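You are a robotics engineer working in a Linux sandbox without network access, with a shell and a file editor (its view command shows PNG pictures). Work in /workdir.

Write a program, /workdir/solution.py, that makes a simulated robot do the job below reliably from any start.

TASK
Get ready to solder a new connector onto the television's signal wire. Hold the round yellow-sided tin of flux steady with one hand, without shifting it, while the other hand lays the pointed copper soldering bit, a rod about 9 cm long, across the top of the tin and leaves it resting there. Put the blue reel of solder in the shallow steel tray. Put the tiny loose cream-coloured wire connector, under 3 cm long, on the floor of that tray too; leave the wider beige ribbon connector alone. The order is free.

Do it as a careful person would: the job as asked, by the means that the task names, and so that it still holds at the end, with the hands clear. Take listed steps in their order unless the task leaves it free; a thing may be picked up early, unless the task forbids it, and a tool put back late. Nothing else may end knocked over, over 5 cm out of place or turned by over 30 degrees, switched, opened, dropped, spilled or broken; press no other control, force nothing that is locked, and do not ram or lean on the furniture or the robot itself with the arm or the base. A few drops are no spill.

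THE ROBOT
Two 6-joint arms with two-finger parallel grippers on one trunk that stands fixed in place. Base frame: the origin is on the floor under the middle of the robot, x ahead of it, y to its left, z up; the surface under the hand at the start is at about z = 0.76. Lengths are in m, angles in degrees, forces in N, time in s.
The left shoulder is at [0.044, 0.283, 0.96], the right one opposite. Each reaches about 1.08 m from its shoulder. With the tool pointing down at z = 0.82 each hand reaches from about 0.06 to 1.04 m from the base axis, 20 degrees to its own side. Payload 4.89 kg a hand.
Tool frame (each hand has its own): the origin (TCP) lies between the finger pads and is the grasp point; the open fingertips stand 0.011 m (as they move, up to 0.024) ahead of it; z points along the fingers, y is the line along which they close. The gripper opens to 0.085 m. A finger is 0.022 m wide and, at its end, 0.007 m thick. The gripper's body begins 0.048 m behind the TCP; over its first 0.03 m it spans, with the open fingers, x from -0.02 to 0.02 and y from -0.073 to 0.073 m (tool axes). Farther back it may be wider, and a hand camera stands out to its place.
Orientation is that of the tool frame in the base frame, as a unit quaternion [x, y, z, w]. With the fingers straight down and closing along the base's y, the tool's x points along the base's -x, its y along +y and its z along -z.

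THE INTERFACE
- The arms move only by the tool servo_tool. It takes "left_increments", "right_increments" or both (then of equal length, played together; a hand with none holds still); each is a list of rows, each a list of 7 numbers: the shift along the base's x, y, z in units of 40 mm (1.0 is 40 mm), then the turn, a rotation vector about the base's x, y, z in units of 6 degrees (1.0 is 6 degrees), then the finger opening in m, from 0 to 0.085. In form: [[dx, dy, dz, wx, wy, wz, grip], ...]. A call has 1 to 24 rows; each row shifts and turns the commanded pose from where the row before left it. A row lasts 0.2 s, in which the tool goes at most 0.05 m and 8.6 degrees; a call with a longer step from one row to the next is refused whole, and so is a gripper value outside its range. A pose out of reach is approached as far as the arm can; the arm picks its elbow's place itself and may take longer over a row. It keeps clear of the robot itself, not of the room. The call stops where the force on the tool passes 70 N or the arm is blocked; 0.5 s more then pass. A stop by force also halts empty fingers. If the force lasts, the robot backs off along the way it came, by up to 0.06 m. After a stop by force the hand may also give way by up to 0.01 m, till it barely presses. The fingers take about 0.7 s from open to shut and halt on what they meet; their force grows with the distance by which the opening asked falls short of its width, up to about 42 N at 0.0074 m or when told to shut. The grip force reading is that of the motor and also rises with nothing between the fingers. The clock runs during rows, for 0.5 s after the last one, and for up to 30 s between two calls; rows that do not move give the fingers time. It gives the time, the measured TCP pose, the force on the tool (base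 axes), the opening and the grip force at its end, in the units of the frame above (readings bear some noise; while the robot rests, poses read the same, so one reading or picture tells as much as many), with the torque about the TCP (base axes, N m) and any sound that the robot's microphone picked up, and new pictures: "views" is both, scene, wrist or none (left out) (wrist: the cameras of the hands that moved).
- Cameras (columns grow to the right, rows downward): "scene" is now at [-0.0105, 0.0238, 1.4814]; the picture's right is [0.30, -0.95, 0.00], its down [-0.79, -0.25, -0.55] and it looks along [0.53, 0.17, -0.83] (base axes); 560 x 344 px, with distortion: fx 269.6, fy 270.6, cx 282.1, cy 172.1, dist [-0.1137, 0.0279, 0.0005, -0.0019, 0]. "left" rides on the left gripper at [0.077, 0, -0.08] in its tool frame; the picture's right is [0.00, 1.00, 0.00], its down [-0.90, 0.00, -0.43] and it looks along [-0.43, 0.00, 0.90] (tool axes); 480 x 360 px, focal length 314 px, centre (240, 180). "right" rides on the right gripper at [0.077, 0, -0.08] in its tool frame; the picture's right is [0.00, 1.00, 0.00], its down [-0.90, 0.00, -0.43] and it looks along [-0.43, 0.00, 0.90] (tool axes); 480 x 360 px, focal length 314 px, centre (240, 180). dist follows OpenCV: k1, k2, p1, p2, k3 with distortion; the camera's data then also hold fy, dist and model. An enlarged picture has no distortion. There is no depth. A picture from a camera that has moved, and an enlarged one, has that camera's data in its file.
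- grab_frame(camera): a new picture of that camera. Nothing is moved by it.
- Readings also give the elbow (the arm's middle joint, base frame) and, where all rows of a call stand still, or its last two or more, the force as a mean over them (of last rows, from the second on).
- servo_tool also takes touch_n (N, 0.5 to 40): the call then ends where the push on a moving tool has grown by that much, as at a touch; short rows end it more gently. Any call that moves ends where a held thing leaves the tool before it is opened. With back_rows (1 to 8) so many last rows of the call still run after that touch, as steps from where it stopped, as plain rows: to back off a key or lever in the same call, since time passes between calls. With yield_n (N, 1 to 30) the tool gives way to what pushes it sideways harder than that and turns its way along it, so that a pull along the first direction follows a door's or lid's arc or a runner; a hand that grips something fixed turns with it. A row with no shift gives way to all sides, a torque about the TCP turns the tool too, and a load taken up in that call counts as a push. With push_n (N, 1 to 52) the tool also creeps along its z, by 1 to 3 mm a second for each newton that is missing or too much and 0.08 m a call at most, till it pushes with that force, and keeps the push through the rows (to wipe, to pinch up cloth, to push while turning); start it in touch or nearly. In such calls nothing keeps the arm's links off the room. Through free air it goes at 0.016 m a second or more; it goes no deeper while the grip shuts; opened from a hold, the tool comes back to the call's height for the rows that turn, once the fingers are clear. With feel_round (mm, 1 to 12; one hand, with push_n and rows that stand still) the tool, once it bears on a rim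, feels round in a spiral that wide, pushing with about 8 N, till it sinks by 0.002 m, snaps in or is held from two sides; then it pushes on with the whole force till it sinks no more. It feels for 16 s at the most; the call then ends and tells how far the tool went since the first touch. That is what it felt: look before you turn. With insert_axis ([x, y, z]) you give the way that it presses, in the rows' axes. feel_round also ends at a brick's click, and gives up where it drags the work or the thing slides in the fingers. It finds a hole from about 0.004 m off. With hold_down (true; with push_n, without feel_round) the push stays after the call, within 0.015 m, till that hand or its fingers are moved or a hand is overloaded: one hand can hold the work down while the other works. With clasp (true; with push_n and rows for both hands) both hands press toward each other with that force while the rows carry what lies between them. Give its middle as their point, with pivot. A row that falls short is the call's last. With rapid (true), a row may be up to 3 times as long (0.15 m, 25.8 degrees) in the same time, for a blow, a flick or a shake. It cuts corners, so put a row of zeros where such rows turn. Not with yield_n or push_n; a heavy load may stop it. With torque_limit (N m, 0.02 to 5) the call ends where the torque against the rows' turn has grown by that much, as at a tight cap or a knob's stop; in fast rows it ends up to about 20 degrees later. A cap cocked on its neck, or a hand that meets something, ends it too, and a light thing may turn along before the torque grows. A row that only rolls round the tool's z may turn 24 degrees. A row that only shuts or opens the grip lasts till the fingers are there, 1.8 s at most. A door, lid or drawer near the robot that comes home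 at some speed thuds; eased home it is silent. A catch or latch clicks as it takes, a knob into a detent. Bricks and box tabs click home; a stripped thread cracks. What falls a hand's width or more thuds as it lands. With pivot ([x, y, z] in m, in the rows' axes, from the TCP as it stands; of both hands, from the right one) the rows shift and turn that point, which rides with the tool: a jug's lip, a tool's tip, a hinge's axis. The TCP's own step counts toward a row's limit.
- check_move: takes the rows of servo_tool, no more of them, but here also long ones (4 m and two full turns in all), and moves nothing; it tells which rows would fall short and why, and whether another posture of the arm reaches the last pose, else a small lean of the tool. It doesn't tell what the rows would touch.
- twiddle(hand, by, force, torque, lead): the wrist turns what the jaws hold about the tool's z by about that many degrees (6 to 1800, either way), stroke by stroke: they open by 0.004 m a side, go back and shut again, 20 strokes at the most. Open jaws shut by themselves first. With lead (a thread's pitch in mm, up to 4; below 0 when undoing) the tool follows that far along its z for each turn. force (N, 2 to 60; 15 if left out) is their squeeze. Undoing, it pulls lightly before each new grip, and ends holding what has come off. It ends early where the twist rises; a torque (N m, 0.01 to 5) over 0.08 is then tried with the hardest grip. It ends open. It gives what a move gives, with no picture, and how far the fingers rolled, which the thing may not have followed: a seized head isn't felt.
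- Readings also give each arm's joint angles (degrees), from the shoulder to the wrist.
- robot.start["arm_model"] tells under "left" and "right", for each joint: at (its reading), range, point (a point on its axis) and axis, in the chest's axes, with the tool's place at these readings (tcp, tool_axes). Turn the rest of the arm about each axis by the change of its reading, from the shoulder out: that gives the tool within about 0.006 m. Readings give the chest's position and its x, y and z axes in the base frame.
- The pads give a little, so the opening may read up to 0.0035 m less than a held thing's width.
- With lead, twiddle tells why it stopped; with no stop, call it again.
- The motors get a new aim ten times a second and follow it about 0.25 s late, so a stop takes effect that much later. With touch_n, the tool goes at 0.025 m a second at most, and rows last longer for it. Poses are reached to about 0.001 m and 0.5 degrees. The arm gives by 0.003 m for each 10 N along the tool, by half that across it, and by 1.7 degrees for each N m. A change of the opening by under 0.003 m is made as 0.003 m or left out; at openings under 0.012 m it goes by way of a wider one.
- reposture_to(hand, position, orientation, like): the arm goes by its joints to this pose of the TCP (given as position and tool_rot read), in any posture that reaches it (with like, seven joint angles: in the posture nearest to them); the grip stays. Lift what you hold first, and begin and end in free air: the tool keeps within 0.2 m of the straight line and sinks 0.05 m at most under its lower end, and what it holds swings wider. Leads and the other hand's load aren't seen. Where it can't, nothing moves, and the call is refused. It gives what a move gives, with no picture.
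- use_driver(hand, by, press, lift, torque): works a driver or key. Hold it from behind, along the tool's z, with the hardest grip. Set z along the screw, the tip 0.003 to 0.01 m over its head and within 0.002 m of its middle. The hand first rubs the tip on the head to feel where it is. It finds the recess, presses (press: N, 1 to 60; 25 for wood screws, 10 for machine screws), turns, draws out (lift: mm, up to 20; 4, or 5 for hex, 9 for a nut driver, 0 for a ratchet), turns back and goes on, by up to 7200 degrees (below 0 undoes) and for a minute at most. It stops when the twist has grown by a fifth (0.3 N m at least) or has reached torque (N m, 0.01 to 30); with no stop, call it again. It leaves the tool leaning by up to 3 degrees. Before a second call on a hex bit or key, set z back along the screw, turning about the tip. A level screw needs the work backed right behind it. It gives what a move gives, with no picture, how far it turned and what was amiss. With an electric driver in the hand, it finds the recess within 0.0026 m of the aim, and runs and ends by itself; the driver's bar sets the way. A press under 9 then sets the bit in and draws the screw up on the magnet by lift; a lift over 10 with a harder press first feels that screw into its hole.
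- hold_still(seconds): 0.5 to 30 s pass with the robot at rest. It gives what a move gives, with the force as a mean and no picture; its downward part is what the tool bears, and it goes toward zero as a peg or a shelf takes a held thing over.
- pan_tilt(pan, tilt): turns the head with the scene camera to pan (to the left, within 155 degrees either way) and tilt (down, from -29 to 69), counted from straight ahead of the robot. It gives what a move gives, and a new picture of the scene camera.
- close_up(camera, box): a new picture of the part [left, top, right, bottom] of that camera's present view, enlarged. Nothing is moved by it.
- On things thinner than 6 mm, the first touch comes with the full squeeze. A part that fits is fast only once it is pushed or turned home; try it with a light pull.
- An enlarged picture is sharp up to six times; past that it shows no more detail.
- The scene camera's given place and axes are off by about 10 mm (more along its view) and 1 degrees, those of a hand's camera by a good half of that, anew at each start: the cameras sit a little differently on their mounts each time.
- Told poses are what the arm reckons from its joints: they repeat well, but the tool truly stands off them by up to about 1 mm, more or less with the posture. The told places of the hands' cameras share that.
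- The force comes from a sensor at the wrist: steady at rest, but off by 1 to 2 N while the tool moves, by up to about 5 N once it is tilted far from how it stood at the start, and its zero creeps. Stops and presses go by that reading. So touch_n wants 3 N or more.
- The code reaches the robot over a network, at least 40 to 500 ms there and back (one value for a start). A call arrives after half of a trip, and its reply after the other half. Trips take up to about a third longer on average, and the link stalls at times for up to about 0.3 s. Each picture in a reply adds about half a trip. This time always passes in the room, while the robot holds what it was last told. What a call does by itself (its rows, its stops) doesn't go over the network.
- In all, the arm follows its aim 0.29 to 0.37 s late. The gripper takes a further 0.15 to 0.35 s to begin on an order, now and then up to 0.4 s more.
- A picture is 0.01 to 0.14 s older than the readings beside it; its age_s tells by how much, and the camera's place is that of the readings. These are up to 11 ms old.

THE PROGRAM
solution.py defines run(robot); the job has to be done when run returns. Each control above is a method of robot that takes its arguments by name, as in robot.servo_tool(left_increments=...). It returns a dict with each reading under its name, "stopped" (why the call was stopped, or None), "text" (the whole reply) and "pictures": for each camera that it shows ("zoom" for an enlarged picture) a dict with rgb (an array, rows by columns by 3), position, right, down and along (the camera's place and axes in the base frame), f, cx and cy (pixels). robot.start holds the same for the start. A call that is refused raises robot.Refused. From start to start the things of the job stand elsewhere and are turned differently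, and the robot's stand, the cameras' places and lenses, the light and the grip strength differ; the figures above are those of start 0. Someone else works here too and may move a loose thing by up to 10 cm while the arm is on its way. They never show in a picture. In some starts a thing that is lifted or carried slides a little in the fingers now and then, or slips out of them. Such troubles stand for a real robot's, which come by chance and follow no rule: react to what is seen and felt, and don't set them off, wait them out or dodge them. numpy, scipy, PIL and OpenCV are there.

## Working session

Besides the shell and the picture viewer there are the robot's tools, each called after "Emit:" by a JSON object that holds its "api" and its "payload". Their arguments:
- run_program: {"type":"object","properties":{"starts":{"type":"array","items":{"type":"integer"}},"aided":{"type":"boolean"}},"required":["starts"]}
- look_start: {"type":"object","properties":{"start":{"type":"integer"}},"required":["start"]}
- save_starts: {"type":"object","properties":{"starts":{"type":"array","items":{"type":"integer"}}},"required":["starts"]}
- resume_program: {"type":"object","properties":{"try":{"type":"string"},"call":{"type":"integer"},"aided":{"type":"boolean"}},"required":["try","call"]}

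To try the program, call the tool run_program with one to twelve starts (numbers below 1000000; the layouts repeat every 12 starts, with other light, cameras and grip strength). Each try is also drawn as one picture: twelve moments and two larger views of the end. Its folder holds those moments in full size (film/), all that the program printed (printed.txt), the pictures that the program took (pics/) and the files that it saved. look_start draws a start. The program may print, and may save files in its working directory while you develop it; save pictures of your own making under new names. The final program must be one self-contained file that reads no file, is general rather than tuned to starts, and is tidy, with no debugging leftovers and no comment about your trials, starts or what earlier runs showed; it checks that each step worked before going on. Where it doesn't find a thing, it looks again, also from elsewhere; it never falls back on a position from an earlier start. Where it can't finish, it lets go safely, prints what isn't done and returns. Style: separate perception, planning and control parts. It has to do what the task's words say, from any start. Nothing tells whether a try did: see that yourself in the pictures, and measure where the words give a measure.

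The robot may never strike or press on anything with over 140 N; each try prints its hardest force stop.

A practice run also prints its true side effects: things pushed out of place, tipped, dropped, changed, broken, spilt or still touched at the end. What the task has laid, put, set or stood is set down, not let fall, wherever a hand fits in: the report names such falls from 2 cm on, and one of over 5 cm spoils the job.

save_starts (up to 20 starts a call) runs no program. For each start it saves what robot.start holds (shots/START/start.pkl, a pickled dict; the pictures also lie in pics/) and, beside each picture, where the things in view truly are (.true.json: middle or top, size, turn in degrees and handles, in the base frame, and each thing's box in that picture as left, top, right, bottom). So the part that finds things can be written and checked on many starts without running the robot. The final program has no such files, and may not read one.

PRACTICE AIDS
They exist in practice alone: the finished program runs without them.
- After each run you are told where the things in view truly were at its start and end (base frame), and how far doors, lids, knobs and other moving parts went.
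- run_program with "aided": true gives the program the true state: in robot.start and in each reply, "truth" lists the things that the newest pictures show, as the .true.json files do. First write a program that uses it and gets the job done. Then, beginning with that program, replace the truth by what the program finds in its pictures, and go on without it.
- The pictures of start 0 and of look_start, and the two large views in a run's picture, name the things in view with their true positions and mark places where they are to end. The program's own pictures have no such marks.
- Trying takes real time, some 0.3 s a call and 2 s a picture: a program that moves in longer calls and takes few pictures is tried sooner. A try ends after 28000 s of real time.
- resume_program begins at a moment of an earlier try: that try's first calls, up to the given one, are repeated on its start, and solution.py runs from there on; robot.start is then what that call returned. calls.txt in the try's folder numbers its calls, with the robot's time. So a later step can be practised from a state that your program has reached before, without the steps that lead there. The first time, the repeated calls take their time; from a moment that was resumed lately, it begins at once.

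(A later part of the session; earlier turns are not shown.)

Emit:
{"api": "run_program", "payload": {"starts": [0,1,2,3,4,5], "aided": true}}

```text
start 0: the program ran to its end; ended at 705 s after 334 calls; force stops 0; side effects: none; picture: runs/017_start0/film.png
truly, at the start (base frame, m): flux tin middle [0.483, 0.061, 0.769], turned -108.0 degrees; copper soldering bit middle [0.46, 0.168, 0.765], turned -90.0 degrees; solder reel middle [0.69, 0.036, 0.773], turned 171.0 degrees; parts tray top [0.86, -0.17, 0.763], turned -95.0 degrees; cream wire connector middle [0.502, 0.12, 0.763], turned -180.0 degrees; neck board harness middle [0.566, 0.342, 0.874]; anode lead middle [0.683, 0.32, 0.897]; yoke harness middle [0.652, 0.367, 0.867]; TV main board middle [0.647, 0.294, 0.807], turned -57.0 degrees; ribbon connector middle [0.591, 0.179, 0.769], turned -13.0 degrees; pink high-voltage wire middle [0.597, 0.16, 0.766]; tester switch middle [0.687, -0.135, 0.795], turned to -10.0 degrees (shut -10.0, open 10.0); white signal wire middle [0.562, 0.089, 0.765]; AV line tester middle [0.7, -0.17, 0.777], turned -86.0 degrees; opened television middle [0.644, 0.408, 0.926], turned -57.0 degrees; screw middle [0.589, -0.126, 0.762], turned 130.0 degrees
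truly, at the end (base frame, m): flux tin middle [0.482, 0.061, 0.769], turned -107.0 degrees; copper soldering bit middle [0.488, 0.109, 0.776], turned -87.0 degrees; solder reel middle [0.842, -0.164, 0.777], turned 94.0 degrees; parts tray top [0.86, -0.17, 0.763], turned -95.0 degrees; cream wire connector middle [0.867, -0.141, 0.767], turned -125.0 degrees; white signal wire middle [0.562, 0.089, 0.765]; pink high-voltage wire middle [0.597, 0.16, 0.766]; AV jack board middle [0.443, -0.012, 0.772], turned -7.0 degrees; resistor middle [0.506, -0.02, 0.761], turned 20.0 degrees; screw middle [0.552, -0.04, 0.762], turned -175.0 degrees; screw middle [0.5, -0.06, 0.762], turned -165.0 degrees; silver remote middle [0.434, 0.213, 0.661], turned -120.0 degrees; bench drawer middle [0.394, 0.105, 0.662], slid to 0.216 (shut 0.0, open 0.33); TV main board middle [0.647, 0.294, 0.807], turned -57.0 degrees; far socket switch middle [0.505, -0.327, 0.798], turned to -10.0 degrees (shut -10.0, open 10.0); heat sink middle [0.566, -0.276, 0.775], turned -40.0 degrees
truly, parts that move: tester switch turns from -10 (shut) to 10 (open) degrees: -10 at the start, -10 to -10 on the way, -10 at the end; middle socket switch turns from -10 (shut) to 10 (open) degrees: -10 at the start, -10 to -10 on the way, -10 at the end; near socket switch turns from -10 (shut) to 10 (open) degrees: -10 at the start, -10 to -10 on the way, -10 at the end; red slider slides from 0 (shut) to 12 (open) mm: -0 at the start, -0 to -0 on the way, -0 at the end; black test button slides from 0 (shut) to 1 (open) mm: -0 at the start, -0 to -0 on the way, -0 at the end; sprung battery contact slides from 0 (shut) to 4 (open) mm: -0 at the start, -0 to -0 on the way, -0 at the end; bench drawer slides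 from 0 (shut) to 330 (open) mm: 216 at the start, 216 to 216 on the way, 216 at the end; number 3 key slides from 0 (shut) to 1 (open) mm: -0 at the start, -0 to -0 on the way, -0 at the end

start 1: the program ran to its end; ended at 429 s after 227 calls; force stops 0; side effects: none; picture: runs/017_start1/film.png
truly, at the start (base frame, m): flux tin middle [0.487, 0.11, 0.769], turned -144.0 degrees; copper soldering bit middle [0.46, 0.218, 0.765], turned -90.0 degrees; solder reel middle [0.704, 0.063, 0.773], turned -100.0 degrees; parts tray top [0.86, -0.12, 0.763], turned -95.0 degrees; cream wire connector middle [0.416, 0.116, 0.763], turned 44.0 degrees; anode lead middle [0.683, 0.37, 0.897]; neck board harness middle [0.566, 0.392, 0.874]; yoke harness middle [0.652, 0.417, 0.867]; TV main board middle [0.647, 0.344, 0.807], turned -57.0 degrees; ribbon connector middle [0.591, 0.229, 0.769], turned -13.0 degrees; pink high-voltage wire middle [0.597, 0.21, 0.766]; red slider middle [0.496, -0.145, 0.774], slid to -0.0 (shut 0.0, open 0.012); middle socket switch middle [0.467, -0.255, 0.798], turned to -10.0 degrees (shut -10.0, open 10.0); far socket switch middle [0.505, -0.277, 0.798], turned to -10.0 degrees (shut -10.0, open 10.0); black plug adapter middle [0.449, -0.286, 0.812], turned -30.0 degrees; near socket switch middle [0.431, -0.234, 0.798], turned to -10.0 degrees (shut -10.0, open 10.0)
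truly, at the end (base frame, m): flux tin middle [0.486, 0.109, 0.769], turned -143.0 degrees; copper soldering bit middle [0.487, 0.108, 0.782], turned -89.0 degrees; solder reel middle [0.86, -0.124, 0.777], turned -92.0 degrees; parts tray top [0.86, -0.12, 0.763], turned -95.0 degrees; cream wire connector middle [0.845, -0.151, 0.767], turned 69.0 degrees; far socket switch middle [0.505, -0.277, 0.798], turned to -10.0 degrees (shut -10.0, open 10.0); black plug adapter middle [0.449, -0.286, 0.812], turned -30.0 degrees; middle socket switch middle [0.467, -0.255, 0.798], turned to -10.0 degrees (shut -10.0, open 10.0); heat sink middle [0.566, -0.226, 0.775], turned -40.0 degrees; orange iron plug middle [0.416, -0.26, 0.808], turned -30.0 degrees; near socket switch middle [0.431, -0.234, 0.798], turned to -10.0 degrees (shut -10.0, open 10.0); soldering iron middle [0.5, -0.229, 0.773], turned -33.0 degrees; red slider middle [0.496, -0.145, 0.774], slid to -0.0 (shut 0.0, open 0.012); screw middle [0.504, -0.177, 0.762], turned 150.0 degrees; extension board middle [0.457, -0.272, 0.778], turned -30.0 degrees; disc capacitor middle [0.562, -0.134, 0.762], turned -70.0 degrees
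truly, parts that move: red slider slides from 0 (shut) to 12 (open) mm: -0 at the start, -0 to -0 on the way, -0 at the end; middle socket switch turns from -10 (shut) to 10 (open) degrees: -10 at the start, -10 to -10 on the way, -10 at the end; far socket switch turns from -10 (shut) to 10 (open) degrees: -10 at the start, -10 to -10 on the way, -10 at the end; near socket switch turns from -10 (shut) to 10 (open) degrees: -10 at the start, -10 to -10 on the way, -10 at the end; tester switch turns from -10 (shut) to 10 (open) degrees: -10 at the start, -10 to -10 on the way, -10 at the end; black test button slides from 0 (shut) to 1 (open) mm: -0 at the start, -0 to -0 on the way, -0 at the end; sprung battery contact slides from 0 (shut) to 4 (open) mm: -0 at the start, -0 to -0 on the way, -0 at the end; bench drawer slides from 0 (shut) to 330 (open) mm: 216 at the start, 216 to 216 on the way, 216 at the end

start 2: the program ran to its end; ended at 1101 s after 489 calls; force stops 0; side effects: solder reel tipped; picture: runs/017_start2/film.png
truly, at the start (base frame, m): flux tin middle [0.481, 0.026, 0.77], turned -14.0 degrees; copper soldering bit middle [0.46, 0.118, 0.765], turned -90.0 degrees; solder reel middle [0.673, -0.029, 0.773], turned 104.0 degrees; parts tray top [0.86, -0.22, 0.763], turned -95.0 degrees; cream wire connector middle [0.596, -0.006, 0.763], turned 90.0 degrees; neck board harness middle [0.566, 0.292, 0.874]; anode lead middle [0.683, 0.27, 0.897]; heat sink middle [0.566, -0.326, 0.775], turned -40.0 degrees; far socket switch middle [0.505, -0.377, 0.798], turned to -10.0 degrees (shut -10.0, open 10.0); yoke harness middle [0.652, 0.317, 0.867]; tester switch middle [0.687, -0.185, 0.795], turned to -10.0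 degrees (shut -10.0, open 10.0); screw middle [0.535, -0.277, 0.762], turned -140.0 degrees; middle socket switch middle [0.467, -0.355, 0.798], turned to -10.0 degrees (shut -10.0, open 10.0); AV line tester middle [0.7, -0.22, 0.777], turned -86.0 degrees; black plug adapter middle [0.449, -0.386, 0.812], turned -30.0 degrees; disc capacitor middle [0.562, -0.234, 0.762], turned -70.0 degrees
truly, at the end (base frame, m): flux tin middle [0.481, 0.027, 0.77], turned -15.0 degrees; copper soldering bit middle [0.481, 0.027, 0.783], turned -89.0 degrees; solder reel middle [0.761, -0.058, 0.784], turned 78.0 degrees; parts tray top [0.86, -0.22, 0.763], turned -95.0 degrees; cream wire connector middle [0.857, -0.243, 0.767], turned 145.0 degrees; red slider middle [0.496, -0.245, 0.774], slid to -0.0 (shut 0.0, open 0.012); disc capacitor middle [0.562, -0.234, 0.762], turned -70.0 degrees; disc capacitor middle [0.545, -0.223, 0.762], turned -150.0 degrees; screw middle [0.556, -0.195, 0.762], turned 100.0 degrees; black jumper wire middle [0.542, -0.228, 0.761]; disc capacitor middle [0.529, -0.229, 0.762], turned 157.0 degrees; disc capacitor middle [0.528, -0.215, 0.762], turned 180.0 degrees; tester switch middle [0.687, -0.185, 0.795], turned to -10.0 degrees (shut -10.0, open 10.0); screw middle [0.52, -0.203, 0.762], turned 131.0 degrees; screw middle [0.589, -0.176, 0.762], turned 130.0 degrees; slide switch middle [0.498, -0.246, 0.765], turned -4.0 degrees
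truly, parts that move: far socket switch turns from -10 (shut) to 10 (open) degrees: -10 at the start, -10 to -10 on the way, -10 at the end; tester switch turns from -10 (shut) to 10 (open) degrees: -10 at the start, -10 to -10 on the way, -10 at the end; middle socket switch turns from -10 (shut) to 10 (open) degrees: -10 at the start, -10 to -10 on the way, -10 at the end; red slider slides from 0 (shut) to 12 (open) mm: -0 at the start, -0 to -0 on the way, -0 at the end; black test button slides from 0 (shut) to 1 (open) mm: -0 at the start, -0 to -0 on the way, -0 at the end; sprung battery contact slides from 0 (shut) to 4 (open) mm: -0 at the start, -0 to -0 on the way, -0 at the end; near socket switch turns from -10 (shut) to 10 (open) degrees: -10 at the start, -10 to -10 on the way, -10 at the end; bench drawer slides from 0 (shut) to 330 (open) mm: 216 at the start, 216 to 216 on the way, 216 at the end

start 3: the program ran to its end; ended at 561 s after 267 calls; force stops 0; side effects: none; picture: runs/017_start3/film.png
truly, at the start (base frame, m): flux tin middle [0.483, 0.061, 0.769], turned 31.0 degrees; copper soldering bit middle [0.46, 0.168, 0.765], turned -90.0 degrees; solder reel middle [0.703, 0.029, 0.773], turned 90.0 degrees; parts tray top [0.86, -0.17, 0.763], turned -95.0 degrees; cream wire connector middle [0.413, 0.094, 0.763], turned -117.0 degrees; anode lead middle [0.683, 0.32, 0.897]; neck board harness middle [0.566, 0.342, 0.874]; yoke harness middle [0.652, 0.367, 0.867]; opened television middle [0.644, 0.408, 0.926], turned -57.0 degrees; TV main board middle [0.647, 0.294, 0.807], turned -57.0 degrees; tester switch middle [0.687, -0.135, 0.795], turned to -10.0 degrees (shut -10.0, open 10.0); AV line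 tester middle [0.7, -0.17, 0.777], turned -86.0 degrees; screw middle [0.589, -0.126, 0.762], turned 130.0 degrees; disc capacitor middle [0.562, -0.184, 0.762], turned -70.0 degrees; screw middle [0.556, -0.145, 0.762], turned 100.0 degrees; disc capacitor middle [0.545, -0.173, 0.762], turned -150.0 degrees
truly, at the end (base frame, m): flux tin middle [0.479, 0.06, 0.77], turned 32.0 degrees; copper soldering bit middle [0.483, 0.056, 0.782], turned -88.0 degrees; solder reel middle [0.859, -0.169, 0.777], turned 84.0 degrees; parts tray top [0.86, -0.17, 0.763], turned -95.0 degrees; cream wire connector middle [0.872, -0.143, 0.767], turned -140.0 degrees; far socket switch middle [0.505, -0.327, 0.798], turned to -10.0 degrees (shut -10.0, open 10.0); middle socket switch middle [0.467, -0.305, 0.798], turned to -10.0 degrees (shut -10.0, open 10.0); heat sink middle [0.566, -0.276, 0.775], turned -40.0 degrees; red slider middle [0.496, -0.195, 0.774], slid to -0.0 (shut 0.0, open 0.012); black plug adapter middle [0.449, -0.336, 0.812], turned -30.0 degrees; screw middle [0.535, -0.227, 0.762], turned -140.0 degrees; disc capacitor middle [0.562, -0.184, 0.762], turned -70.0 degrees; disc capacitor middle [0.545, -0.173, 0.762], turned -150.0 degrees; slide switch middle [0.498, -0.196, 0.765], turned -4.0 degrees; black jumper wire middle [0.542, -0.178, 0.761]; disc capacitor middle [0.529, -0.179, 0.762], turned 157.0 degrees
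truly, parts that move: tester switch turns from -10 (shut) to 10 (open) degrees: -10 at the start, -10 to -10 on the way, -10 at the end; red slider slides from 0 (shut) to 12 (open) mm: -0 at the start, -0 to -0 on the way, -0 at the end; black test button slides from 0 (shut) to 1 (open) mm: -0 at the start, -0 to -0 on the way, -0 at the end; sprung battery contact slides from 0 (shut) to 4 (open) mm: -0 at the start, -0 to -0 on the way, -0 at the end; bench drawer slides from 0 (shut) to 330 (open) mm: 216 at the start, 216 to 216 on the way, 216 at the end; red power key slides from 0 (shut) to 1 (open) mm: -0 at the start, -0 to -0 on the way, -0 at the end; number 3 key slides from 0 (shut) to 1 (open) mm: -0 at the start, -0 to -0 on the way, -0 at the end; number 6 key slides from 0 (shut) to 1 (open) mm: -0 at the start, -0 to -0 on the way, -0 at the end

start 4: the program ran to its end; ended at 971 s after 383 calls; force stops 0; side effects: none; picture: runs/017_start4/film.png
truly, at the start (base frame, m): flux tin middle [0.504, 0.084, 0.769], turned 97.0 degrees; copper soldering bit middle [0.51, 0.168, 0.765], turned -90.0 degrees; solder reel middle [0.729, 0.024, 0.773], turned -154.0 degrees; parts tray top [0.91, -0.17, 0.763], turned -95.0 degrees; cream wire connector middle [0.579, 0.011, 0.763], turned -110.0 degrees; anode lead middle [0.733, 0.32, 0.897]; neck board harness middle [0.616, 0.342, 0.874]; red slider middle [0.546, -0.195, 0.774], slid to -0.0 (shut 0.0, open 0.012); slide switch middle [0.548, -0.196, 0.765], turned -4.0 degrees; disc capacitor middle [0.579, -0.179, 0.762], turned 157.0 degrees; disc capacitor middle [0.595, -0.173, 0.762], turned -150.0 degrees; disc capacitor middle [0.578, -0.166, 0.762],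 turned 180.0 degrees; black jumper wire middle [0.592, -0.178, 0.761]; disc capacitor middle [0.612, -0.184, 0.762], turned -70.0 degrees; screw middle [0.57, -0.153, 0.762], turned 131.0 degrees; yoke harness middle [0.702, 0.367, 0.867]
truly, at the end (base frame, m): flux tin middle [0.505, 0.084, 0.769], turned 97.0 degrees; copper soldering bit middle [0.504, 0.131, 0.776], turned -87.0 degrees; solder reel middle [0.911, -0.169, 0.777], turned 84.0 degrees; parts tray top [0.91, -0.17, 0.763], turned -95.0 degrees; cream wire connector middle [0.925, -0.143, 0.767], turned -95.0 degrees; black plug adapter middle [0.499, -0.336, 0.812], turned -30.0 degrees; middle socket switch middle [0.517, -0.305, 0.798], turned to -10.0 degrees (shut -10.0, open 10.0); orange iron plug middle [0.466, -0.31, 0.808], turned -30.0 degrees; near socket switch middle [0.481, -0.284, 0.798], turned to -10.0 degrees (shut -10.0, open 10.0); far socket switch middle [0.555, -0.327, 0.798], turned to -10.0 degrees (shut -10.0, open 10.0); red slider middle [0.546, -0.195, 0.774], slid to -0.0 (shut 0.0, open 0.012); soldering iron middle [0.55, -0.279, 0.773], turned -33.0 degrees; slide switch middle [0.548, -0.196, 0.765], turned -4.0 degrees; silver capacitor middle [0.511, -0.221, 0.767], turned -60.0 degrees; screw middle [0.554, -0.227, 0.762], turned 150.0 degrees; heat sink middle [0.616, -0.276, 0.775], turned -40.0 degrees
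truly, parts that move: red slider slides from 0 (shut) to 12 (open) mm: -0 at the start, -0 to -0 on the way, -0 at the end; middle socket switch turns from -10 (shut) to 10 (open) degrees: -10 at the start, -10 to -10 on the way, -10 at the end; near socket switch turns from -10 (shut) to 10 (open) degrees: -10 at the start, -10 to -10 on the way, -10 at the end; far socket switch turns from -10 (shut) to 10 (open) degrees: -10 at the start, -10 to -10 on the way, -10 at the end; number 3 key slides from 0 (shut) to 1 (open) mm: -0 at the start, -0 to -0 on the way, -0 at the end; black test button slides from 0 (shut) to 1 (open) mm: -0 at the start, -0 to -0 on the way, -0 at the end; tester switch turns from -10 (shut) to 10 (open) degrees: -10 at the start, -10 to -10 on the way, -10 at the end; sprung battery contact slides from 0 (shut) to 4 (open) mm: -0 at the start, -0 to -0 on the way, -0 at the end

start 5: the program ran to its end; ended at 812 s after 406 calls; force stops 0; side effects: none; picture: runs/017_start5/film.png
truly, at the start (base frame, m): flux tin middle [0.534, 0.058, 0.769], turned -128.0 degrees; copper soldering bit middle [0.51, 0.168, 0.765], turned -90.0 degrees; solder reel middle [0.74, 0.034, 0.773], turned 176.0 degrees; parts tray top [0.91, -0.17, 0.763], turned -95.0 degrees; cream wire connector middle [0.649, 0.018, 0.763], turned -37.0 degrees; neck board harness middle [0.616, 0.342, 0.874]; yoke harness middle [0.702, 0.367, 0.867]; anode lead middle [0.733, 0.32, 0.897]; TV main board middle [0.697, 0.294, 0.807], turned -57.0 degrees; ribbon connector middle [0.641, 0.179, 0.769], turned -13.0 degrees; tester switch middle [0.737, -0.135, 0.795], turned to -10.0 degrees (shut -10.0, open 10.0); pink high-voltage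 wire middle [0.647, 0.16, 0.766]; disc capacitor middle [0.612, -0.184, 0.762], turned -70.0 degrees; red slider middle [0.546, -0.195, 0.774], slid to -0.0 (shut 0.0, open 0.012); disc capacitor middle [0.595, -0.173, 0.762], turned -150.0 degrees; screw middle [0.606, -0.145, 0.762], turned 100.0 degrees
truly, at the end (base frame, m): flux tin middle [0.536, 0.057, 0.769], turned -128.0 degrees; copper soldering bit middle [0.534, 0.1, 0.778], turned -87.0 degrees; solder reel middle [0.909, -0.175, 0.777], turned 84.0 degrees; parts tray top [0.91, -0.17, 0.763], turned -95.0 degrees; cream wire connector middle [0.922, -0.144, 0.767], turned 25.0 degrees; black plug adapter middle [0.499, -0.336, 0.812], turned -30.0 degrees; middle socket switch middle [0.517, -0.305, 0.798], turned to -10.0 degrees (shut -10.0, open 10.0); orange iron plug middle [0.466, -0.31, 0.808], turned -30.0 degrees; near socket switch middle [0.481, -0.284, 0.798], turned to -10.0 degrees (shut -10.0, open 10.0); far socket switch middle [0.555, -0.327, 0.798], turned to -10.0 degrees (shut -10.0, open 10.0); red slider middle [0.546, -0.195, 0.774], slid to -0.0 (shut 0.0, open 0.012); soldering iron middle [0.55, -0.279, 0.773], turned -33.0 degrees; slide switch middle [0.548, -0.196, 0.765], turned -4.0 degrees; silver capacitor middle [0.511, -0.221, 0.767], turned -60.0 degrees; screw middle [0.554, -0.227, 0.762], turned 150.0 degrees; screw middle [0.585, -0.227, 0.762], turned -140.0 degrees
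truly, parts that move: tester switch turns from -10 (shut) to 10 (open) degrees: -10 at the start, -10 to -10 on the way, -10 at the end; red slider slides from 0 (shut) to 12 (open) mm: -0 at the start, -0 to -0 on the way, -0 at the end; far socket switch turns from -10 (shut) to 10 (open) degrees: -10 at the start, -10 to -10 on the way, -10 at the end; number 3 key slides from 0 (shut) to 1 (open) mm: -0 at the start, -0 to -0 on the way, -0 at the end; black test button slides from 0 (shut) to 1 (open) mm: -0 at the start, -0 to -0 on the way, -0 at the end; sprung battery contact slides from 0 (shut) to 4 (open) mm: -0 at the start, -0 to -0 on the way, -0 at the end; red power key slides from 0 (shut) to 1 (open) mm: -0 at the start, -0 to -0 on the way, -0 at the end; bench drawer slides from 0 (shut) to 330 (open) mm: 216 at the start, 216 to 216 on the way, 216 at the end
```

```bash
cd /workdir; for s in 0 1 2 3 4 5; do echo == $s; grep -e DROPPED -e Setback -e While -e 'Not done' runs/017_start$s/log.txt | grep -v 'test drop' | sed "s/'size'[^]]*\], //; s/'//g" | cut -c1-170 | uniq -f2; done; grep -A12 -m1 'DROPPED reel' runs/017_start2/log.txt | cut -c1-100;  grep 'suspect copper' runs/017_start0/log.txt | tail -n +4 | head -8
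```

```text
== 0
[  83.0] DROPPED reel row 20 tcp [ 0.856 -0.183  0.826] [{centre: [0.842, -0.164, 0.777], yaw: 94.0, tilt: 0, foot_top_z: [0.764, 0.79]}]
[ 177.5] DROPPED cream row 18 tcp [ 0.719 -0.024  0.822] [{centre: [0.707, -0.009, 0.763], yaw: -152.0, tilt: 0, foot_top_z: [0.76, 0.767]}]
[ 305.3] DROPPED copper row 7 tcp [0.481 0.131 0.818] [{centre: [0.488, 0.108, 0.777], yaw: -87.0, tilt: 65, foot_top_z: [0.757, 0.796]}]
[ 389.6] Setback: the copper bit is not where it should be.
[ 705.4] Not done: the bit does not lie across the tin.
== 1
[  74.8] DROPPED reel row 8 tcp [ 0.756 -0.017  0.819] [{centre: [0.75, -0.013, 0.773], yaw: -94.0, tilt: 0, foot_top_z: [0.76, 0.787]}]
[ 184.6] DROPPED cream row 23 tcp [0.702 0.058 0.826] [{centre: [0.68, 0.077, 0.763], yaw: 46.0, tilt: 0, foot_top_z: [0.76, 0.767]}]
[ 307.1] DROPPED copper row 12 tcp [0.487 0.161 0.817] [{centre: [0.489, 0.15, 0.778], yaw: -76.0, tilt: 19, foot_top_z: [0.759, 0.797]}]
== 2
[  82.0] DROPPED reel row 5 tcp [ 0.722 -0.084  0.827] [{centre: [0.761, -0.058, 0.784], yaw: 78.0, tilt: 90, foot_top_z: [0.752, 0.816]}]
[ 154.2] Setback: the reel of solder was not found.
[ 676.5] DROPPED cream row 16 tcp [ 0.775 -0.15   0.825] [{centre: [0.757, -0.135, 0.763], yaw: 87.0, tilt: 0, foot_top_z: [0.76, 0.767]}]
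[ 786.0] Setback: the fingers missed the cream connector.
[ 933.9] DROPPED copper row 1 tcp [0.481 0.119 0.817] [{centre: [0.485, 0.104, 0.765], yaw: -81.0, tilt: 0, foot_top_z: [0.76, 0.77]}]
[1100.5] Not done: the reel of solder is not in the tray.
== 3
[  81.7] DROPPED reel row 6 tcp [ 0.732 -0.058  0.824] [{centre: [0.727, -0.026, 0.773], yaw: 89.0, tilt: 0, foot_top_z: [0.76, 0.786]}]
[ 202.7] DROPPED cream row 21 tcp [0.687 0.022 0.825] [{centre: [0.667, 0.042, 0.763], yaw: -109.0, tilt: 0, foot_top_z: [0.76, 0.767]}]
[ 337.7] DROPPED copper row 11 tcp [0.482 0.115 0.817] [{centre: [0.493, 0.103, 0.776], yaw: -71.0, tilt: 32, foot_top_z: [0.758, 0.794]}]
[ 433.0] Setback: the held thing slipped out of the fingers.
== 4
[  97.1] DROPPED reel row 12 tcp [ 0.813 -0.092  0.824] [{centre: [0.81, -0.076, 0.773], yaw: 123.0, tilt: 0, foot_top_z: [0.76, 0.786]}]
[ 236.9] DROPPED cream row 21 tcp [ 0.852 -0.108  0.828] [{centre: [0.834, -0.095, 0.763], yaw: -130.0, tilt: 0, foot_top_z: [0.76, 0.767]}]
[ 387.8] DROPPED copper row 6 tcp [0.504 0.157 0.818] [{centre: [0.504, 0.13, 0.776], yaw: -87.0, tilt: 15, foot_top_z: [0.759, 0.793]}]
[ 502.1] Setback: the copper bit was not found.
[ 622.8] Setback: the copper bit is not where it should be.
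[ 725.0] Setback: the copper bit was not found.
[ 970.5] Not done: the bit does not lie across the tin.
== 5
[  76.8] DROPPED reel row 8 tcp [ 0.797 -0.042  0.826] [{centre: [0.779, -0.016, 0.773], yaw: 160.0, tilt: 0, foot_top_z: [0.76, 0.786]}]
[ 184.0] DROPPED cream row 5 tcp [0.71  0.02  0.827] [{centre: [0.692, 0.02, 0.763], yaw: -8.0, tilt: 0, foot_top_z: [0.76, 0.767]}]
[ 304.7] DROPPED copper row 11 tcp [0.535 0.111 0.818] [{centre: [0.535, 0.093, 0.78], yaw: -88.0, tilt: 20, foot_top_z: [0.759, 0.801]}]
[ 403.7] Setback: the copper bit was not found.
[ 510.4] Setback: the copper bit is not where it should be.
[ 601.6] Setback: the copper bit was not found.
[ 705.0] Setback: the copper bit is not where it should be.
[ 798.1] Setback: the copper bit was not found.
[ 811.6] Not done: the bit does not lie across the tin.
[  82.0] DROPPED reel row 5 tcp [ 0.722 -0.084  0.827] [{'centre': [0.761, -0.058, 0.784], 'size': [
[  82.0] Setback: test drop.
[ 126.6]   suspect tray [ 0.859  -0.2206  0.76  ] 85 0.72 13
[ 126.6]   suspect tin of flux [0.4819 0.0255 0.76  ] 0 0.58 13
[ 126.6]   suspect reel of solder [ 0.7572 -0.076   0.76  ] 0 0.16 13
[ 126.6]   suspect reel of solder [ 0.7407 -0.0688  0.76  ] 0 0.14 13
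[ 145.4]   suspect reel of solder [ 0.7585 -0.075   0.76  ] 0 0.18 3
[ 154.2]   suspect reel of solder [ 0.7406 -0.069   0.76  ] 0 0.19 3
[ 154.2]   suspect cream connector [ 0.5967 -0.0074  0.76  ] 90 0.51 13
[ 154.2]   suspect copper bit [0.4604 0.1176 0.76  ] -90 0.65 13
[ 154.2] Setback: the reel of solder was not found.
[ 227.4]   suspect tray [ 0.8589 -0.2205  0.76  ] 85 0.73 13
[ 227.4]   suspect tin of flux [0.4822 0.0256 0.76  ] 0 0.58 13
[ 352.6]   suspect copper bit [0.486  0.1118 0.777 ] -83 0.48 13
[ 430.7]   suspect copper bit [0.4858 0.1124 0.777 ] -84 0.45 13
[ 508.9]   suspect copper bit [0.4854 0.1113 0.777 ] -82 0.48 13
[ 586.8]   suspect copper bit [0.485 0.111 0.777] -82 0.46 13
[ 663.2]   suspect copper bit [0.4861 0.1121 0.777 ] -83 0.48 13
```

```bash
cd /workdir && ls && ls dev src runs | head -120 && wc -l src/*.py && cat dev/build.sh
```

```text
__pycache__
dev
pics
runs
shots
solution.py
src
start0
view
dev:
avg.py
brief.sh
build.sh
cal.py
closetest.py
cover.py
data.py
e1.py
e2.py
e3.py
e4.py
ed.py
findtest.py
lib0.py
mosaic.py
ov.py
plantest.py
proto.py
rel.py
show.py
solution_016.py
spy.py
stress.py
summ.py
tailtest.py

runs:
002_start0
003_start0
004_start0
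005_start0
006_start1
006_start2
007_start10
007_start11
007_start12
007_start3
007_start4
007_start5
007_start6
007_start7
007_start8
007_start9
008_start10
009_start5
010_start6
011_start18
012_start13
012_start14
012_start15
012_start16
012_start17
012_start18
013_start13
013_start14
014_start12
014_start13
014_start14
014_start15
014_start16
014_start17
015_start18
015_start19
015_start20
015_start21
015_start22
015_start23
016_start18
016_start25
016_start26
016_start27
016_start28
016_start29
017_start0
017_start1
017_start2
017_start3
017_start4
017_start5

src:
a_geometry.py
b_views.py
c_relief.py
d_finding.py
e_planning.py
f_control.py
g_job.py
  272 src/a_geometry.py
  161 src/b_views.py
   73 src/c_relief.py
  182 src/d_finding.py
  219 src/e_planning.py
  104 src/f_control.py
  240 src/g_job.py
 1251 total
#!/bin/bash
# build.sh [dev [extra.py ...]]
cd /workdir
if [ "$1" = dev ]; then shift; cat src/*.py dev/spy.py "$@" > solution.py; else cat src/*.py > solution.py; fi
python3 -m py_compile solution.py && wc -l solution.py
```

```bash
cd /workdir && cat src/a_geometry.py src/b_views.py
```

```text
"""Get a repair bench ready for soldering.

The reel of solder and the cream connector go into the steel tray. Then the right hand holds
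the tin of flux while the left hand lays the copper bit across it.

The file has five parts: geometry, perception, planning, control and the job itself.
Lengths are in metres and angles in degrees, in the robot's base frame.
"""
import functools
import itertools
import math
from collections.abc import Callable
from dataclasses import dataclass, replace

import cv2
import numpy as np
from scipy import ndimage, sparse
from scipy.optimize import minimize
from scipy.sparse.csgraph import dijkstra
from scipy.spatial.transform import Rotation


class Setback(Exception):
    """A step did not work; it may be tried again."""


# ======================================================================================
# Geometry: frames and the hand
# ======================================================================================

BENCH = 0.76
UP = np.array([0.0, 0.0, 1.0])

WIDE_OPEN = 0.085
FINGER_HALF_WIDTH = 0.011
CAMERA_PLACE = np.array([0.077, 0.0, -0.08])
CAMERA_TILT = 25.5


def heading(degrees):
    """The level unit vector at this angle from the base's x."""
    return np.array([math.cos(math.radians(degrees)), math.sin(math.radians(degrees)), 0.0])


def wrap(angle, period=360.0):
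    return (angle + period / 2) % period - period / 2


def at_height(point, z):
    return np.array([point[0], point[1], z])


def level_distance(a, b):
    return math.hypot(a[0] - b[0], a[1] - b[1])


def tip_reach(opening):
    """How far the fingertips stand ahead of the TCP; they swing forward as they shut."""
    link = 0.057
    return 0.0237 - (link - math.sqrt(link ** 2 - (opening / 2 - 0.006) ** 2))


def finger_boxes(opening):
    """Both fingers as boxes (low corner, high corner) in the tool frame: the pads, then what is behind them."""
    tip, half = tip_reach(opening), opening / 2
    parts = [((-0.011, half, tip - 0.037), (0.011, half + 0.007, tip)),
             ((-0.011, half + 0.007, tip - 0.037), (0.011, half + 0.014, tip - 0.006)),
             ((-0.014, half, tip - 0.058), (0.014, half + 0.027, tip - 0.040))]
    return np.array([box for low, high in parts
                     for box in ((low, high), ((low[0], -high[1], low[2]), (high[0], -low[1], high[2])))])


PALM_BOX = np.array([(-0.020, -0.073, -0.103), (0.020, 0.073, -0.036)])
WRIST_BOXES = np.array([((-0.038, -0.038, -0.160), (0.038, 0.038, -0.103)),
                        ((-0.054, -0.017, -0.119), (-0.031, 0.017, -0.083)),
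                        ((0.038, -0.022, -0.120), (0.104, 0.022, -0.085))])


@dataclass(frozen=True)
class Pose:
    """A tool pose. The fingers point down, and by `lean` toward the heading `yaw`; they close
    level and square to that heading. The camera rides on the side away from the heading."""
    xyz: np.ndarray
    yaw: float = 0.0
    lean: float = 0.0

    def rotation(self):
        return Rotation.from_euler("ZY", [self.yaw, 180.0 - self.lean], degrees=True)

    def shifted(self, shift):
        return replace(self, xyz=self.xyz + shift)

    def raised_to(self, z):
        return replace(self, xyz=at_height(self.xyz, max(z, self.xyz[2])))

    def toward(self, other, share):
        return Pose(self.xyz + share * (other.xyz - self.xyz), self.yaw + share * (other.yaw - self.yaw),
                    self.lean + share * (other.lean - self.lean))

    def to_base(self, points):
        return self.xyz + np.asarray(points) @ self.rotation.as_matrix().T

    def to_tool(self, points):
        return (np.asarray(points) - self.xyz) @ self.rotation.as_matrix()


@dataclass(frozen=True)
class Grid:
    """A level raster in the base frame: rows run along x, columns along y."""
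    x0: float
    y0: float
    rows: int
    columns: int
    cell: float

    @classmethod
    def around(cls, point, radius, cell):
        count = int(round(radius / cell))
        return cls(point[0] - count * cell, point[1] - count * cell, 2 * count + 1, 2 * count + 1, cell)

    @classmethod
    def of_work_area(cls, cell):
        """The part of the bench that the hands can reach."""
        return cls(0.31, -0.40, int(0.74 / cell), int(0.82 / cell), cell)

    def point(self, row, column, z):
        return np.stack(np.broadcast_arrays(self.x0 + row * self.cell, self.y0 + column * self.cell, z), axis=-1)

    def points(self, z):
        return self.point(*np.indices((self.rows, self.columns)), z)

    def nearest(self, points):
        """The rows and columns of the cells nearest to these points."""
        return (np.clip(np.rint((points[..., 0] - self.x0) / self.cell).astype(int), 0, self.rows - 1),
                np.clip(np.rint((points[..., 1] - self.y0) / self.cell).astype(int), 0, self.columns - 1))


# ======================================================================================
# Geometry: the things of the job
#
# An outline gives the signed distance, below zero inside, of points (u, v) in a thing's own frame.
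# ======================================================================================

REEL_RADIUS, REEL_HOLE, REEL_HEIGHT = 0.020, 0.0088, 0.026
TAIL_PATH, TAIL_HEIGHT = ((0.010, 0.0254, 0.049), (0.0183, 0.0202, 0.0171)), 0.020
CONNECTOR_LENGTH, CONNECTOR_WIDTH, CONNECTOR_HEIGHT = 0.026, 0.009, 0.007
SLOT_PITCH = 0.004
TIN_RADIUS, TIN_HEIGHT = 0.0275, 0.017
BIT_LENGTH, BIT_RADIUS = 0.096, 0.0052
BIT_PROFILE = ((-0.048, -0.008, -0.006, 0.030, 0.040, 0.048), (0.0044, 0.0044, 0.0055, 0.0055, 0.0038, 0.0008))
TRAY_LENGTH, TRAY_WIDTH, TRAY_CORNER, TRAY_FLOOR, TRAY_RIM = 0.126, 0.086, 0.011, 0.003, 0.020


def box_distance(u, v, length, width, corner):
    a, b = np.abs(u) - length / 2 + corner, np.abs(v) - width / 2 + corner
    return np.hypot(np.maximum(a, 0), np.maximum(b, 0)) + np.minimum(np.maximum(a, b), 0) - corner


def reel_outline(u, v):
    return np.hypot(u, v) - REEL_RADIUS


def flange_outline(u, v):
    return np.maximum(reel_outline(u, v), REEL_HOLE - np.hypot(u, v))


def tail_outline(u, v):
    """The stiff end of the solder wire, which stands out from the reel."""
    half = TAIL_PATH[0][-1] / 2
    return np.maximum(np.abs(v - np.interp(u, *TAIL_PATH)), np.abs(u - half) - half) - 0.001


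def tin_outline(u, v):
    return np.hypot(u, v) - TIN_RADIUS + 0.0007


def tray_outline(u, v):
    return box_distance(u, v, TRAY_LENGTH, TRAY_WIDTH, TRAY_CORNER)


def tray_wall_outline(u, v):
    return np.abs(tray_outline(u, v) + 0.001) - 0.001


def bit_outline(u, v):
    return np.maximum(np.abs(v) - np.interp(u, *BIT_PROFILE), np.abs(u) - BIT_LENGTH / 2)


def connector_outline(u, v):
    return box_distance(u, v, CONNECTOR_LENGTH, CONNECTOR_WIDTH - 0.0005, 0.0008)


def slotted_outline(u, v):
    slots = np.min([box_distance(u - n * SLOT_PITCH, v, 0.002, 0.005, 0.0) for n in np.arange(-2.5, 3)], axis=0)
    return np.maximum(connector_outline(u, v), -slots)


@dataclass(frozen=True)
class Shape:
    """A kind of thing: the room that it takes, and how it looks from above."""
    name: str
    parts: tuple            # outline and top of each solid part; the part to grasp comes first
    face: Callable          # the outline that is looked for
    height: float           # of that outline
    reach: float            # of that outline from its middle
    period: float           # the turn after which it looks the same; 0 if it is round
    cell: float             # the fineness at which it is looked at
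    tint: tuple             # a mix of the logs of red, green and blue, which is higher by 1 or more
    tinted: tuple           # in this band of distances from the outline
    untinted: tuple         # than in this one
    least_score: float

    @property
    def margin(self):
        return self.reach + self.untinted[1]

    @property
    def yaw_step(self):
        return math.degrees(3.0 * self.cell / self.reach)

    def rim(self):
        """The corners of the convex figure round all its parts."""
        points = Grid.around((0, 0), TRAY_LENGTH, 0.001).points(0.0)[..., :2]
        inside = np.any([outline(points[..., 0], points[..., 1]) < 0.0005 for outline, _ in self.parts], axis=0)
        return cv2.convexHull(np.float32(points[inside]))[:, 0]


REEL = Shape("reel of solder", ((reel_outline, REEL_HEIGHT), (tail_outline, TAIL_HEIGHT)),
             flange_outline, REEL_HEIGHT, reach=REEL_RADIUS, period=0, cell=0.001,
             tint=(-2.0, 0.0, 2.0), tinted=(-1, -0.001), untinted=(0.004, 0.014), least_score=0.40)
TIN = Shape("tin of flux", ((tin_outline, TIN_HEIGHT),),
            tin_outline, TIN_HEIGHT, reach=TIN_RADIUS, period=0, cell=0.001,
            tint=(0.0, 11.0, -11.0), tinted=(0.0, 0.004), untinted=(0.014, 0.02), least_score=0.36)
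TRAY = Shape("tray", ((tray_outline, TRAY_FLOOR), (tray_wall_outline, TRAY_RIM)),
             tray_outline, TRAY_RIM, reach=0.6 * TRAY_LENGTH, period=180, cell=0.0012,
             tint=(-9.0, 0.0, 9.0), tinted=(-0.005, 0.001), untinted=(0.01, 0.016), least_score=0.36)
BIT = Shape("copper bit", ((bit_outline, 2 * BIT_RADIUS),),
            bit_outline, BIT_RADIUS, reach=BIT_LENGTH / 2, period=360, cell=0.001,
            tint=(3.5, -3.5, 0.0), tinted=(-1, -0.001), untinted=(0.003, 0.008), least_score=0.38)
CONNECTOR = Shape("cream connector", ((connector_outline, CONNECTOR_HEIGHT),),
                  slotted_outline, CONNECTOR_HEIGHT, reach=0.53 * CONNECTOR_LENGTH, period=180, cell=0.0006,
                  tint=(0.7, 4.9, -3.5), tinted=(-1, -0.0003), untinted=(0.002, 0.006), least_score=0.09)
TUMBLED_CONNECTOR = replace(CONNECTOR, face=connector_outline, height=0.006, least_score=0.45)
FALLEN_FORMS = {CONNECTOR: (TUMBLED_CONNECTOR,)}


@dataclass(frozen=True)
class Thing:
    """A thing in its place: the middle of its underside, its turn, and how well it was seen there."""
    shape: Shape
    foot: np.ndarray
    yaw: float = 0.0
    score: float = 0.0

    @property
    def middle(self):
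        """Of the outline that is looked for."""
        return self.foot + self.shape.height * UP

    def to_base(self, points):
        points = np.asarray(points)
        return self.foot + points[..., :1] * heading(self.yaw) + points[..., 1:] * heading(self.yaw + 90)

    def to_own(self, points):
        offsets = np.asarray(points) - self.foot
        return offsets @ heading(self.yaw), offsets @ heading(self.yaw + 90)

    def corners(self):
        rim = self.to_base(self.shape.rim)
        return np.vstack([rim, rim + max(top for _, top in self.shape.parts) * UP])


# ======================================================================================
# Perception: pictures, plan views and the cameras' true mounts
# ======================================================================================

class Mount:
    """How a hand's camera truly sits: a shift and a turn from its told place, in its own axes."""

    def __init__(self):
        self.error = np.zeros(6)


class View:
    """One picture of a hand's camera, with the pixels that the hand itself hides."""

    def __init__(self, picture, mount, pose, opening):
        self.rgb = np.ascontiguousarray(picture["rgb"], dtype=np.float32)
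        self.mount, self.pose = mount, pose
        self.told_place = np.array(picture["position"], dtype=float)
        self.told_axes = np.column_stack([picture["right"], picture["down"], picture["along"]])
        self.f, self.centre = picture["f"], np.array([picture["cx"], picture["cy"]]) - 0.5
        self.clear = self._clear_of_hand(pose, opening)
        self.usual_logs = np.median(np.log(self.rgb[self.clear > 0][::7] + 10.0), axis=0)

    def _clear_of_hand(self, pose, opening):
        margin = 0.002 if self.mount.error.any() else 0.008
        boxes = [(np.maximum(low - margin, [-1, -1, -0.06]), high + margin)
                 for low, high in (*finger_boxes(opening), PALM_BOX)]
        return self.clear_of([pose.to_base(list(itertools.product(*zip(*box)))) for box in boxes])

    def clear_of(self, bodies):
        """The pixels that none of these convex bodies covers; each is given by its corners."""
        clear = np.full(self.rgb.shape[:2], 255, np.uint8)
        for corners in bodies:
            pixels = np.clip(self.project(corners), -9999, 9999)
            cv2.fillConvexPoly(clear, cv2.convexHull(pixels.round().astype(np.int32)), 0)
        return clear

    def camera(self, error=None):
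        """The camera's place, and its axes (right, down, along) as columns."""
        error = self.mount.error if error is None else error
        return (self.told_place + self.told_axes @ error[:3],
                self.told_axes @ Rotation.from_rotvec(error[3:]).as_matrix())

    def project(self, points):
        place, axes = self.camera()
        local = (np.asarray(points) - place) @ axes
        return self.centre + self.f * local[..., :2] / np.maximum(local[..., 2:], 1e-3)

    def ground(self, pixels, z, error=None):
        """Where the rays of these pixels meet the level plane at height z."""
        place, axes = self.camera(error)
        flat = (np.asarray(pixels) - self.centre) / self.f
        rays = flat @ axes[:, :2].T + axes[:, 2]
        return place + rays * ((z - place[2]) / rays[..., 2:])

    def pixel_size(self, point):
        """The length that one pixel spans at this point."""
        place, axes = self.camera()
        return float((np.asarray(point) - place) @ axes[:, 2]) / self.f

    def apart(self, a, b):
        """The distance between two points, square to the line of sight."""
        return float(np.linalg.norm(self.project(a) - self.project(b))) * self.pixel_size(a)

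    def sample(self, image, points):
        """The image's values at these points, and which of them are in view."""
        pixels = np.float32(self.project(points)).reshape(-1, points.shape[-2], 2)
        return (cv2.remap(image, pixels, None, cv2.INTER_LINEAR).reshape(points.shape[:-1]),
                cv2.remap(self.clear, pixels, None, cv2.INTER_NEAREST).reshape(points.shape[:-1]) > 0)

    def plan(self, grid, z, image=None):
        """The picture as seen from straight above, true to scale at height z, and its valid cells."""
        place, axes = self.camera()
        lens = np.array([[self.f, 0, self.centre[0]], [0, self.f, self.centre[1]], [0, 0, 1]])
        steps = np.column_stack([[0, grid.cell, 0], [grid.cell, 0, 0], grid.point(0, 0, z) - place])
        warp, size = lens @ axes.T @ steps, (grid.columns, grid.rows)
        if image is None:
            fineness = grid.cell / self.pixel_size(grid.point(grid.rows / 2, grid.columns / 2, z))
            image = blurred(self.rgb, 0.4 * fineness) if 1.5 < fineness < 20 else self.rgb
        values = cv2.warpPerspective(image, warp, size, flags=cv2.INTER_LINEAR | cv2.WARP_INVERSE_MAP,
                                     borderMode=cv2.BORDER_REPLICATE)
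        valid = cv2.warpPerspective(self.clear, warp, size, flags=cv2.INTER_NEAREST | cv2.WARP_INVERSE_MAP) > 0
        depth = np.add.outer(warp[2, 1] * np.arange(grid.rows), warp[2, 0] * np.arange(grid.columns)) + warp[2, 2]
        return values, valid & (depth > 0.03)


def blurred(image, sigma):
    return cv2.GaussianBlur(image, (0, 0), sigma)


def brightness(rgb):
    return np.log(rgb.mean(axis=-1) + 8.0)


def grain(rgb, fine, coarse):
    """The fine texture of a picture, free of light and shade."""
    light = brightness(rgb)
    return blurred(light, fine) - blurred(light, coarse)


WORK_AREA = Grid.of_work_area(0.001)


def parabola_peak(before, peak, after):
    return 0.5 * (before - after) / min(before - 2 * peak + after, -1e-6)


def match_patches(first, second, search):
    """Pairs of grid cells at which two plan views show the same patch of the bench."""
    (image_a, valid_a), (image_b, valid_b) = first, second
    half, reach = 14, 14 + search
    usable = (ndimage.minimum_filter(valid_a, 2 * half + 1, mode="constant")
              & ndimage.minimum_filter(valid_b, 2 * reach + 1, mode="constant"))
    pairs = []
    for row, column in np.argwhere(usable[::20, ::20]) * 20:
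        patch = image_a[row - half:row + half + 1, column - half:column + half + 1]
        window = image_b[row - reach:row + reach + 1, column - reach:column + reach + 1]
        fit = cv2.matchTemplate(window, patch, cv2.TM_CCOEFF_NORMED)
        i, j = np.unravel_index(fit.argmax(), fit.shape)
        if fit[i, j] < 0.55 or not (0 < i < 2 * search and 0 < j < 2 * search):
            continue
        pairs.append([row, column, row + i - search + parabola_peak(*fit[i - 1:i + 2, j]),
                      column + j - search + parabola_peak(*fit[i, j - 1:j + 2])])
    return np.reshape(pairs, (-1, 4))


def calibrate(views):
    """Set the cameras' mounts so that all views agree on where the bench's grain lies.
    Returns, for the least certain mount, how many matched patches agree to within a millimetre."""
    mounts = list(dict.fromkeys(view.mount for view in views))
    spread = np.tile([0.005] * 3 + [math.radians(0.6)] * 3, len(mounts))
    for search, tolerance in ((22, 0.003), (6, 0.0008), (3, 0.0004)):
        plans = [view.plan(WORK_AREA, BENCH) for view in views]
        plans = [(np.clip(grain(rgb, 1.0, 4.0), -0.06, 0.06), valid) for rgb, valid in plans]
        links = []
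        for (a, plan_a), (b, plan_b) in itertools.combinations(zip(views, plans), 2):
            cells = match_patches(plan_a, plan_b, search)
            if len(cells):
                links.append((a, a.project(WORK_AREA.point(cells[:, 0], cells[:, 1], BENCH)),
                              b, b.project(WORK_AREA.point(cells[:, 2], cells[:, 3], BENCH))))
        if not links:
            return 0

        def gaps(scaled):
            errors = dict(zip(mounts, (scaled * spread).reshape(-1, 6)))
            return [np.linalg.norm(a.ground(in_a, BENCH, errors[a.mount]) - b.ground(in_b, BENCH, errors[b.mount]),
                                   axis=1) for a, in_a, b, in_b in links]

        def misfit(scaled):
            ratio = np.concatenate(gaps(scaled)) / tolerance
            return np.sum(ratio ** 2 / (1 + ratio ** 2)) + scaled @ scaled

        start = np.concatenate([mount.error for mount in mounts]) / spread
        best = minimize(misfit, start, method="BFGS", options={"maxiter": 60, "gtol": 0.05}).x
        for mount, error in zip(mounts, (best * spread).reshape(-1, 6)):
            mount.error = error
    agreeing = [int(np.sum(gap < 0.001)) for gap in gaps(best)]
    return min(sum(count for count, (a, _, b, _) in zip(agreeing, links) if mount in (a.mount, b.mount))
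               for mount in mounts)
```

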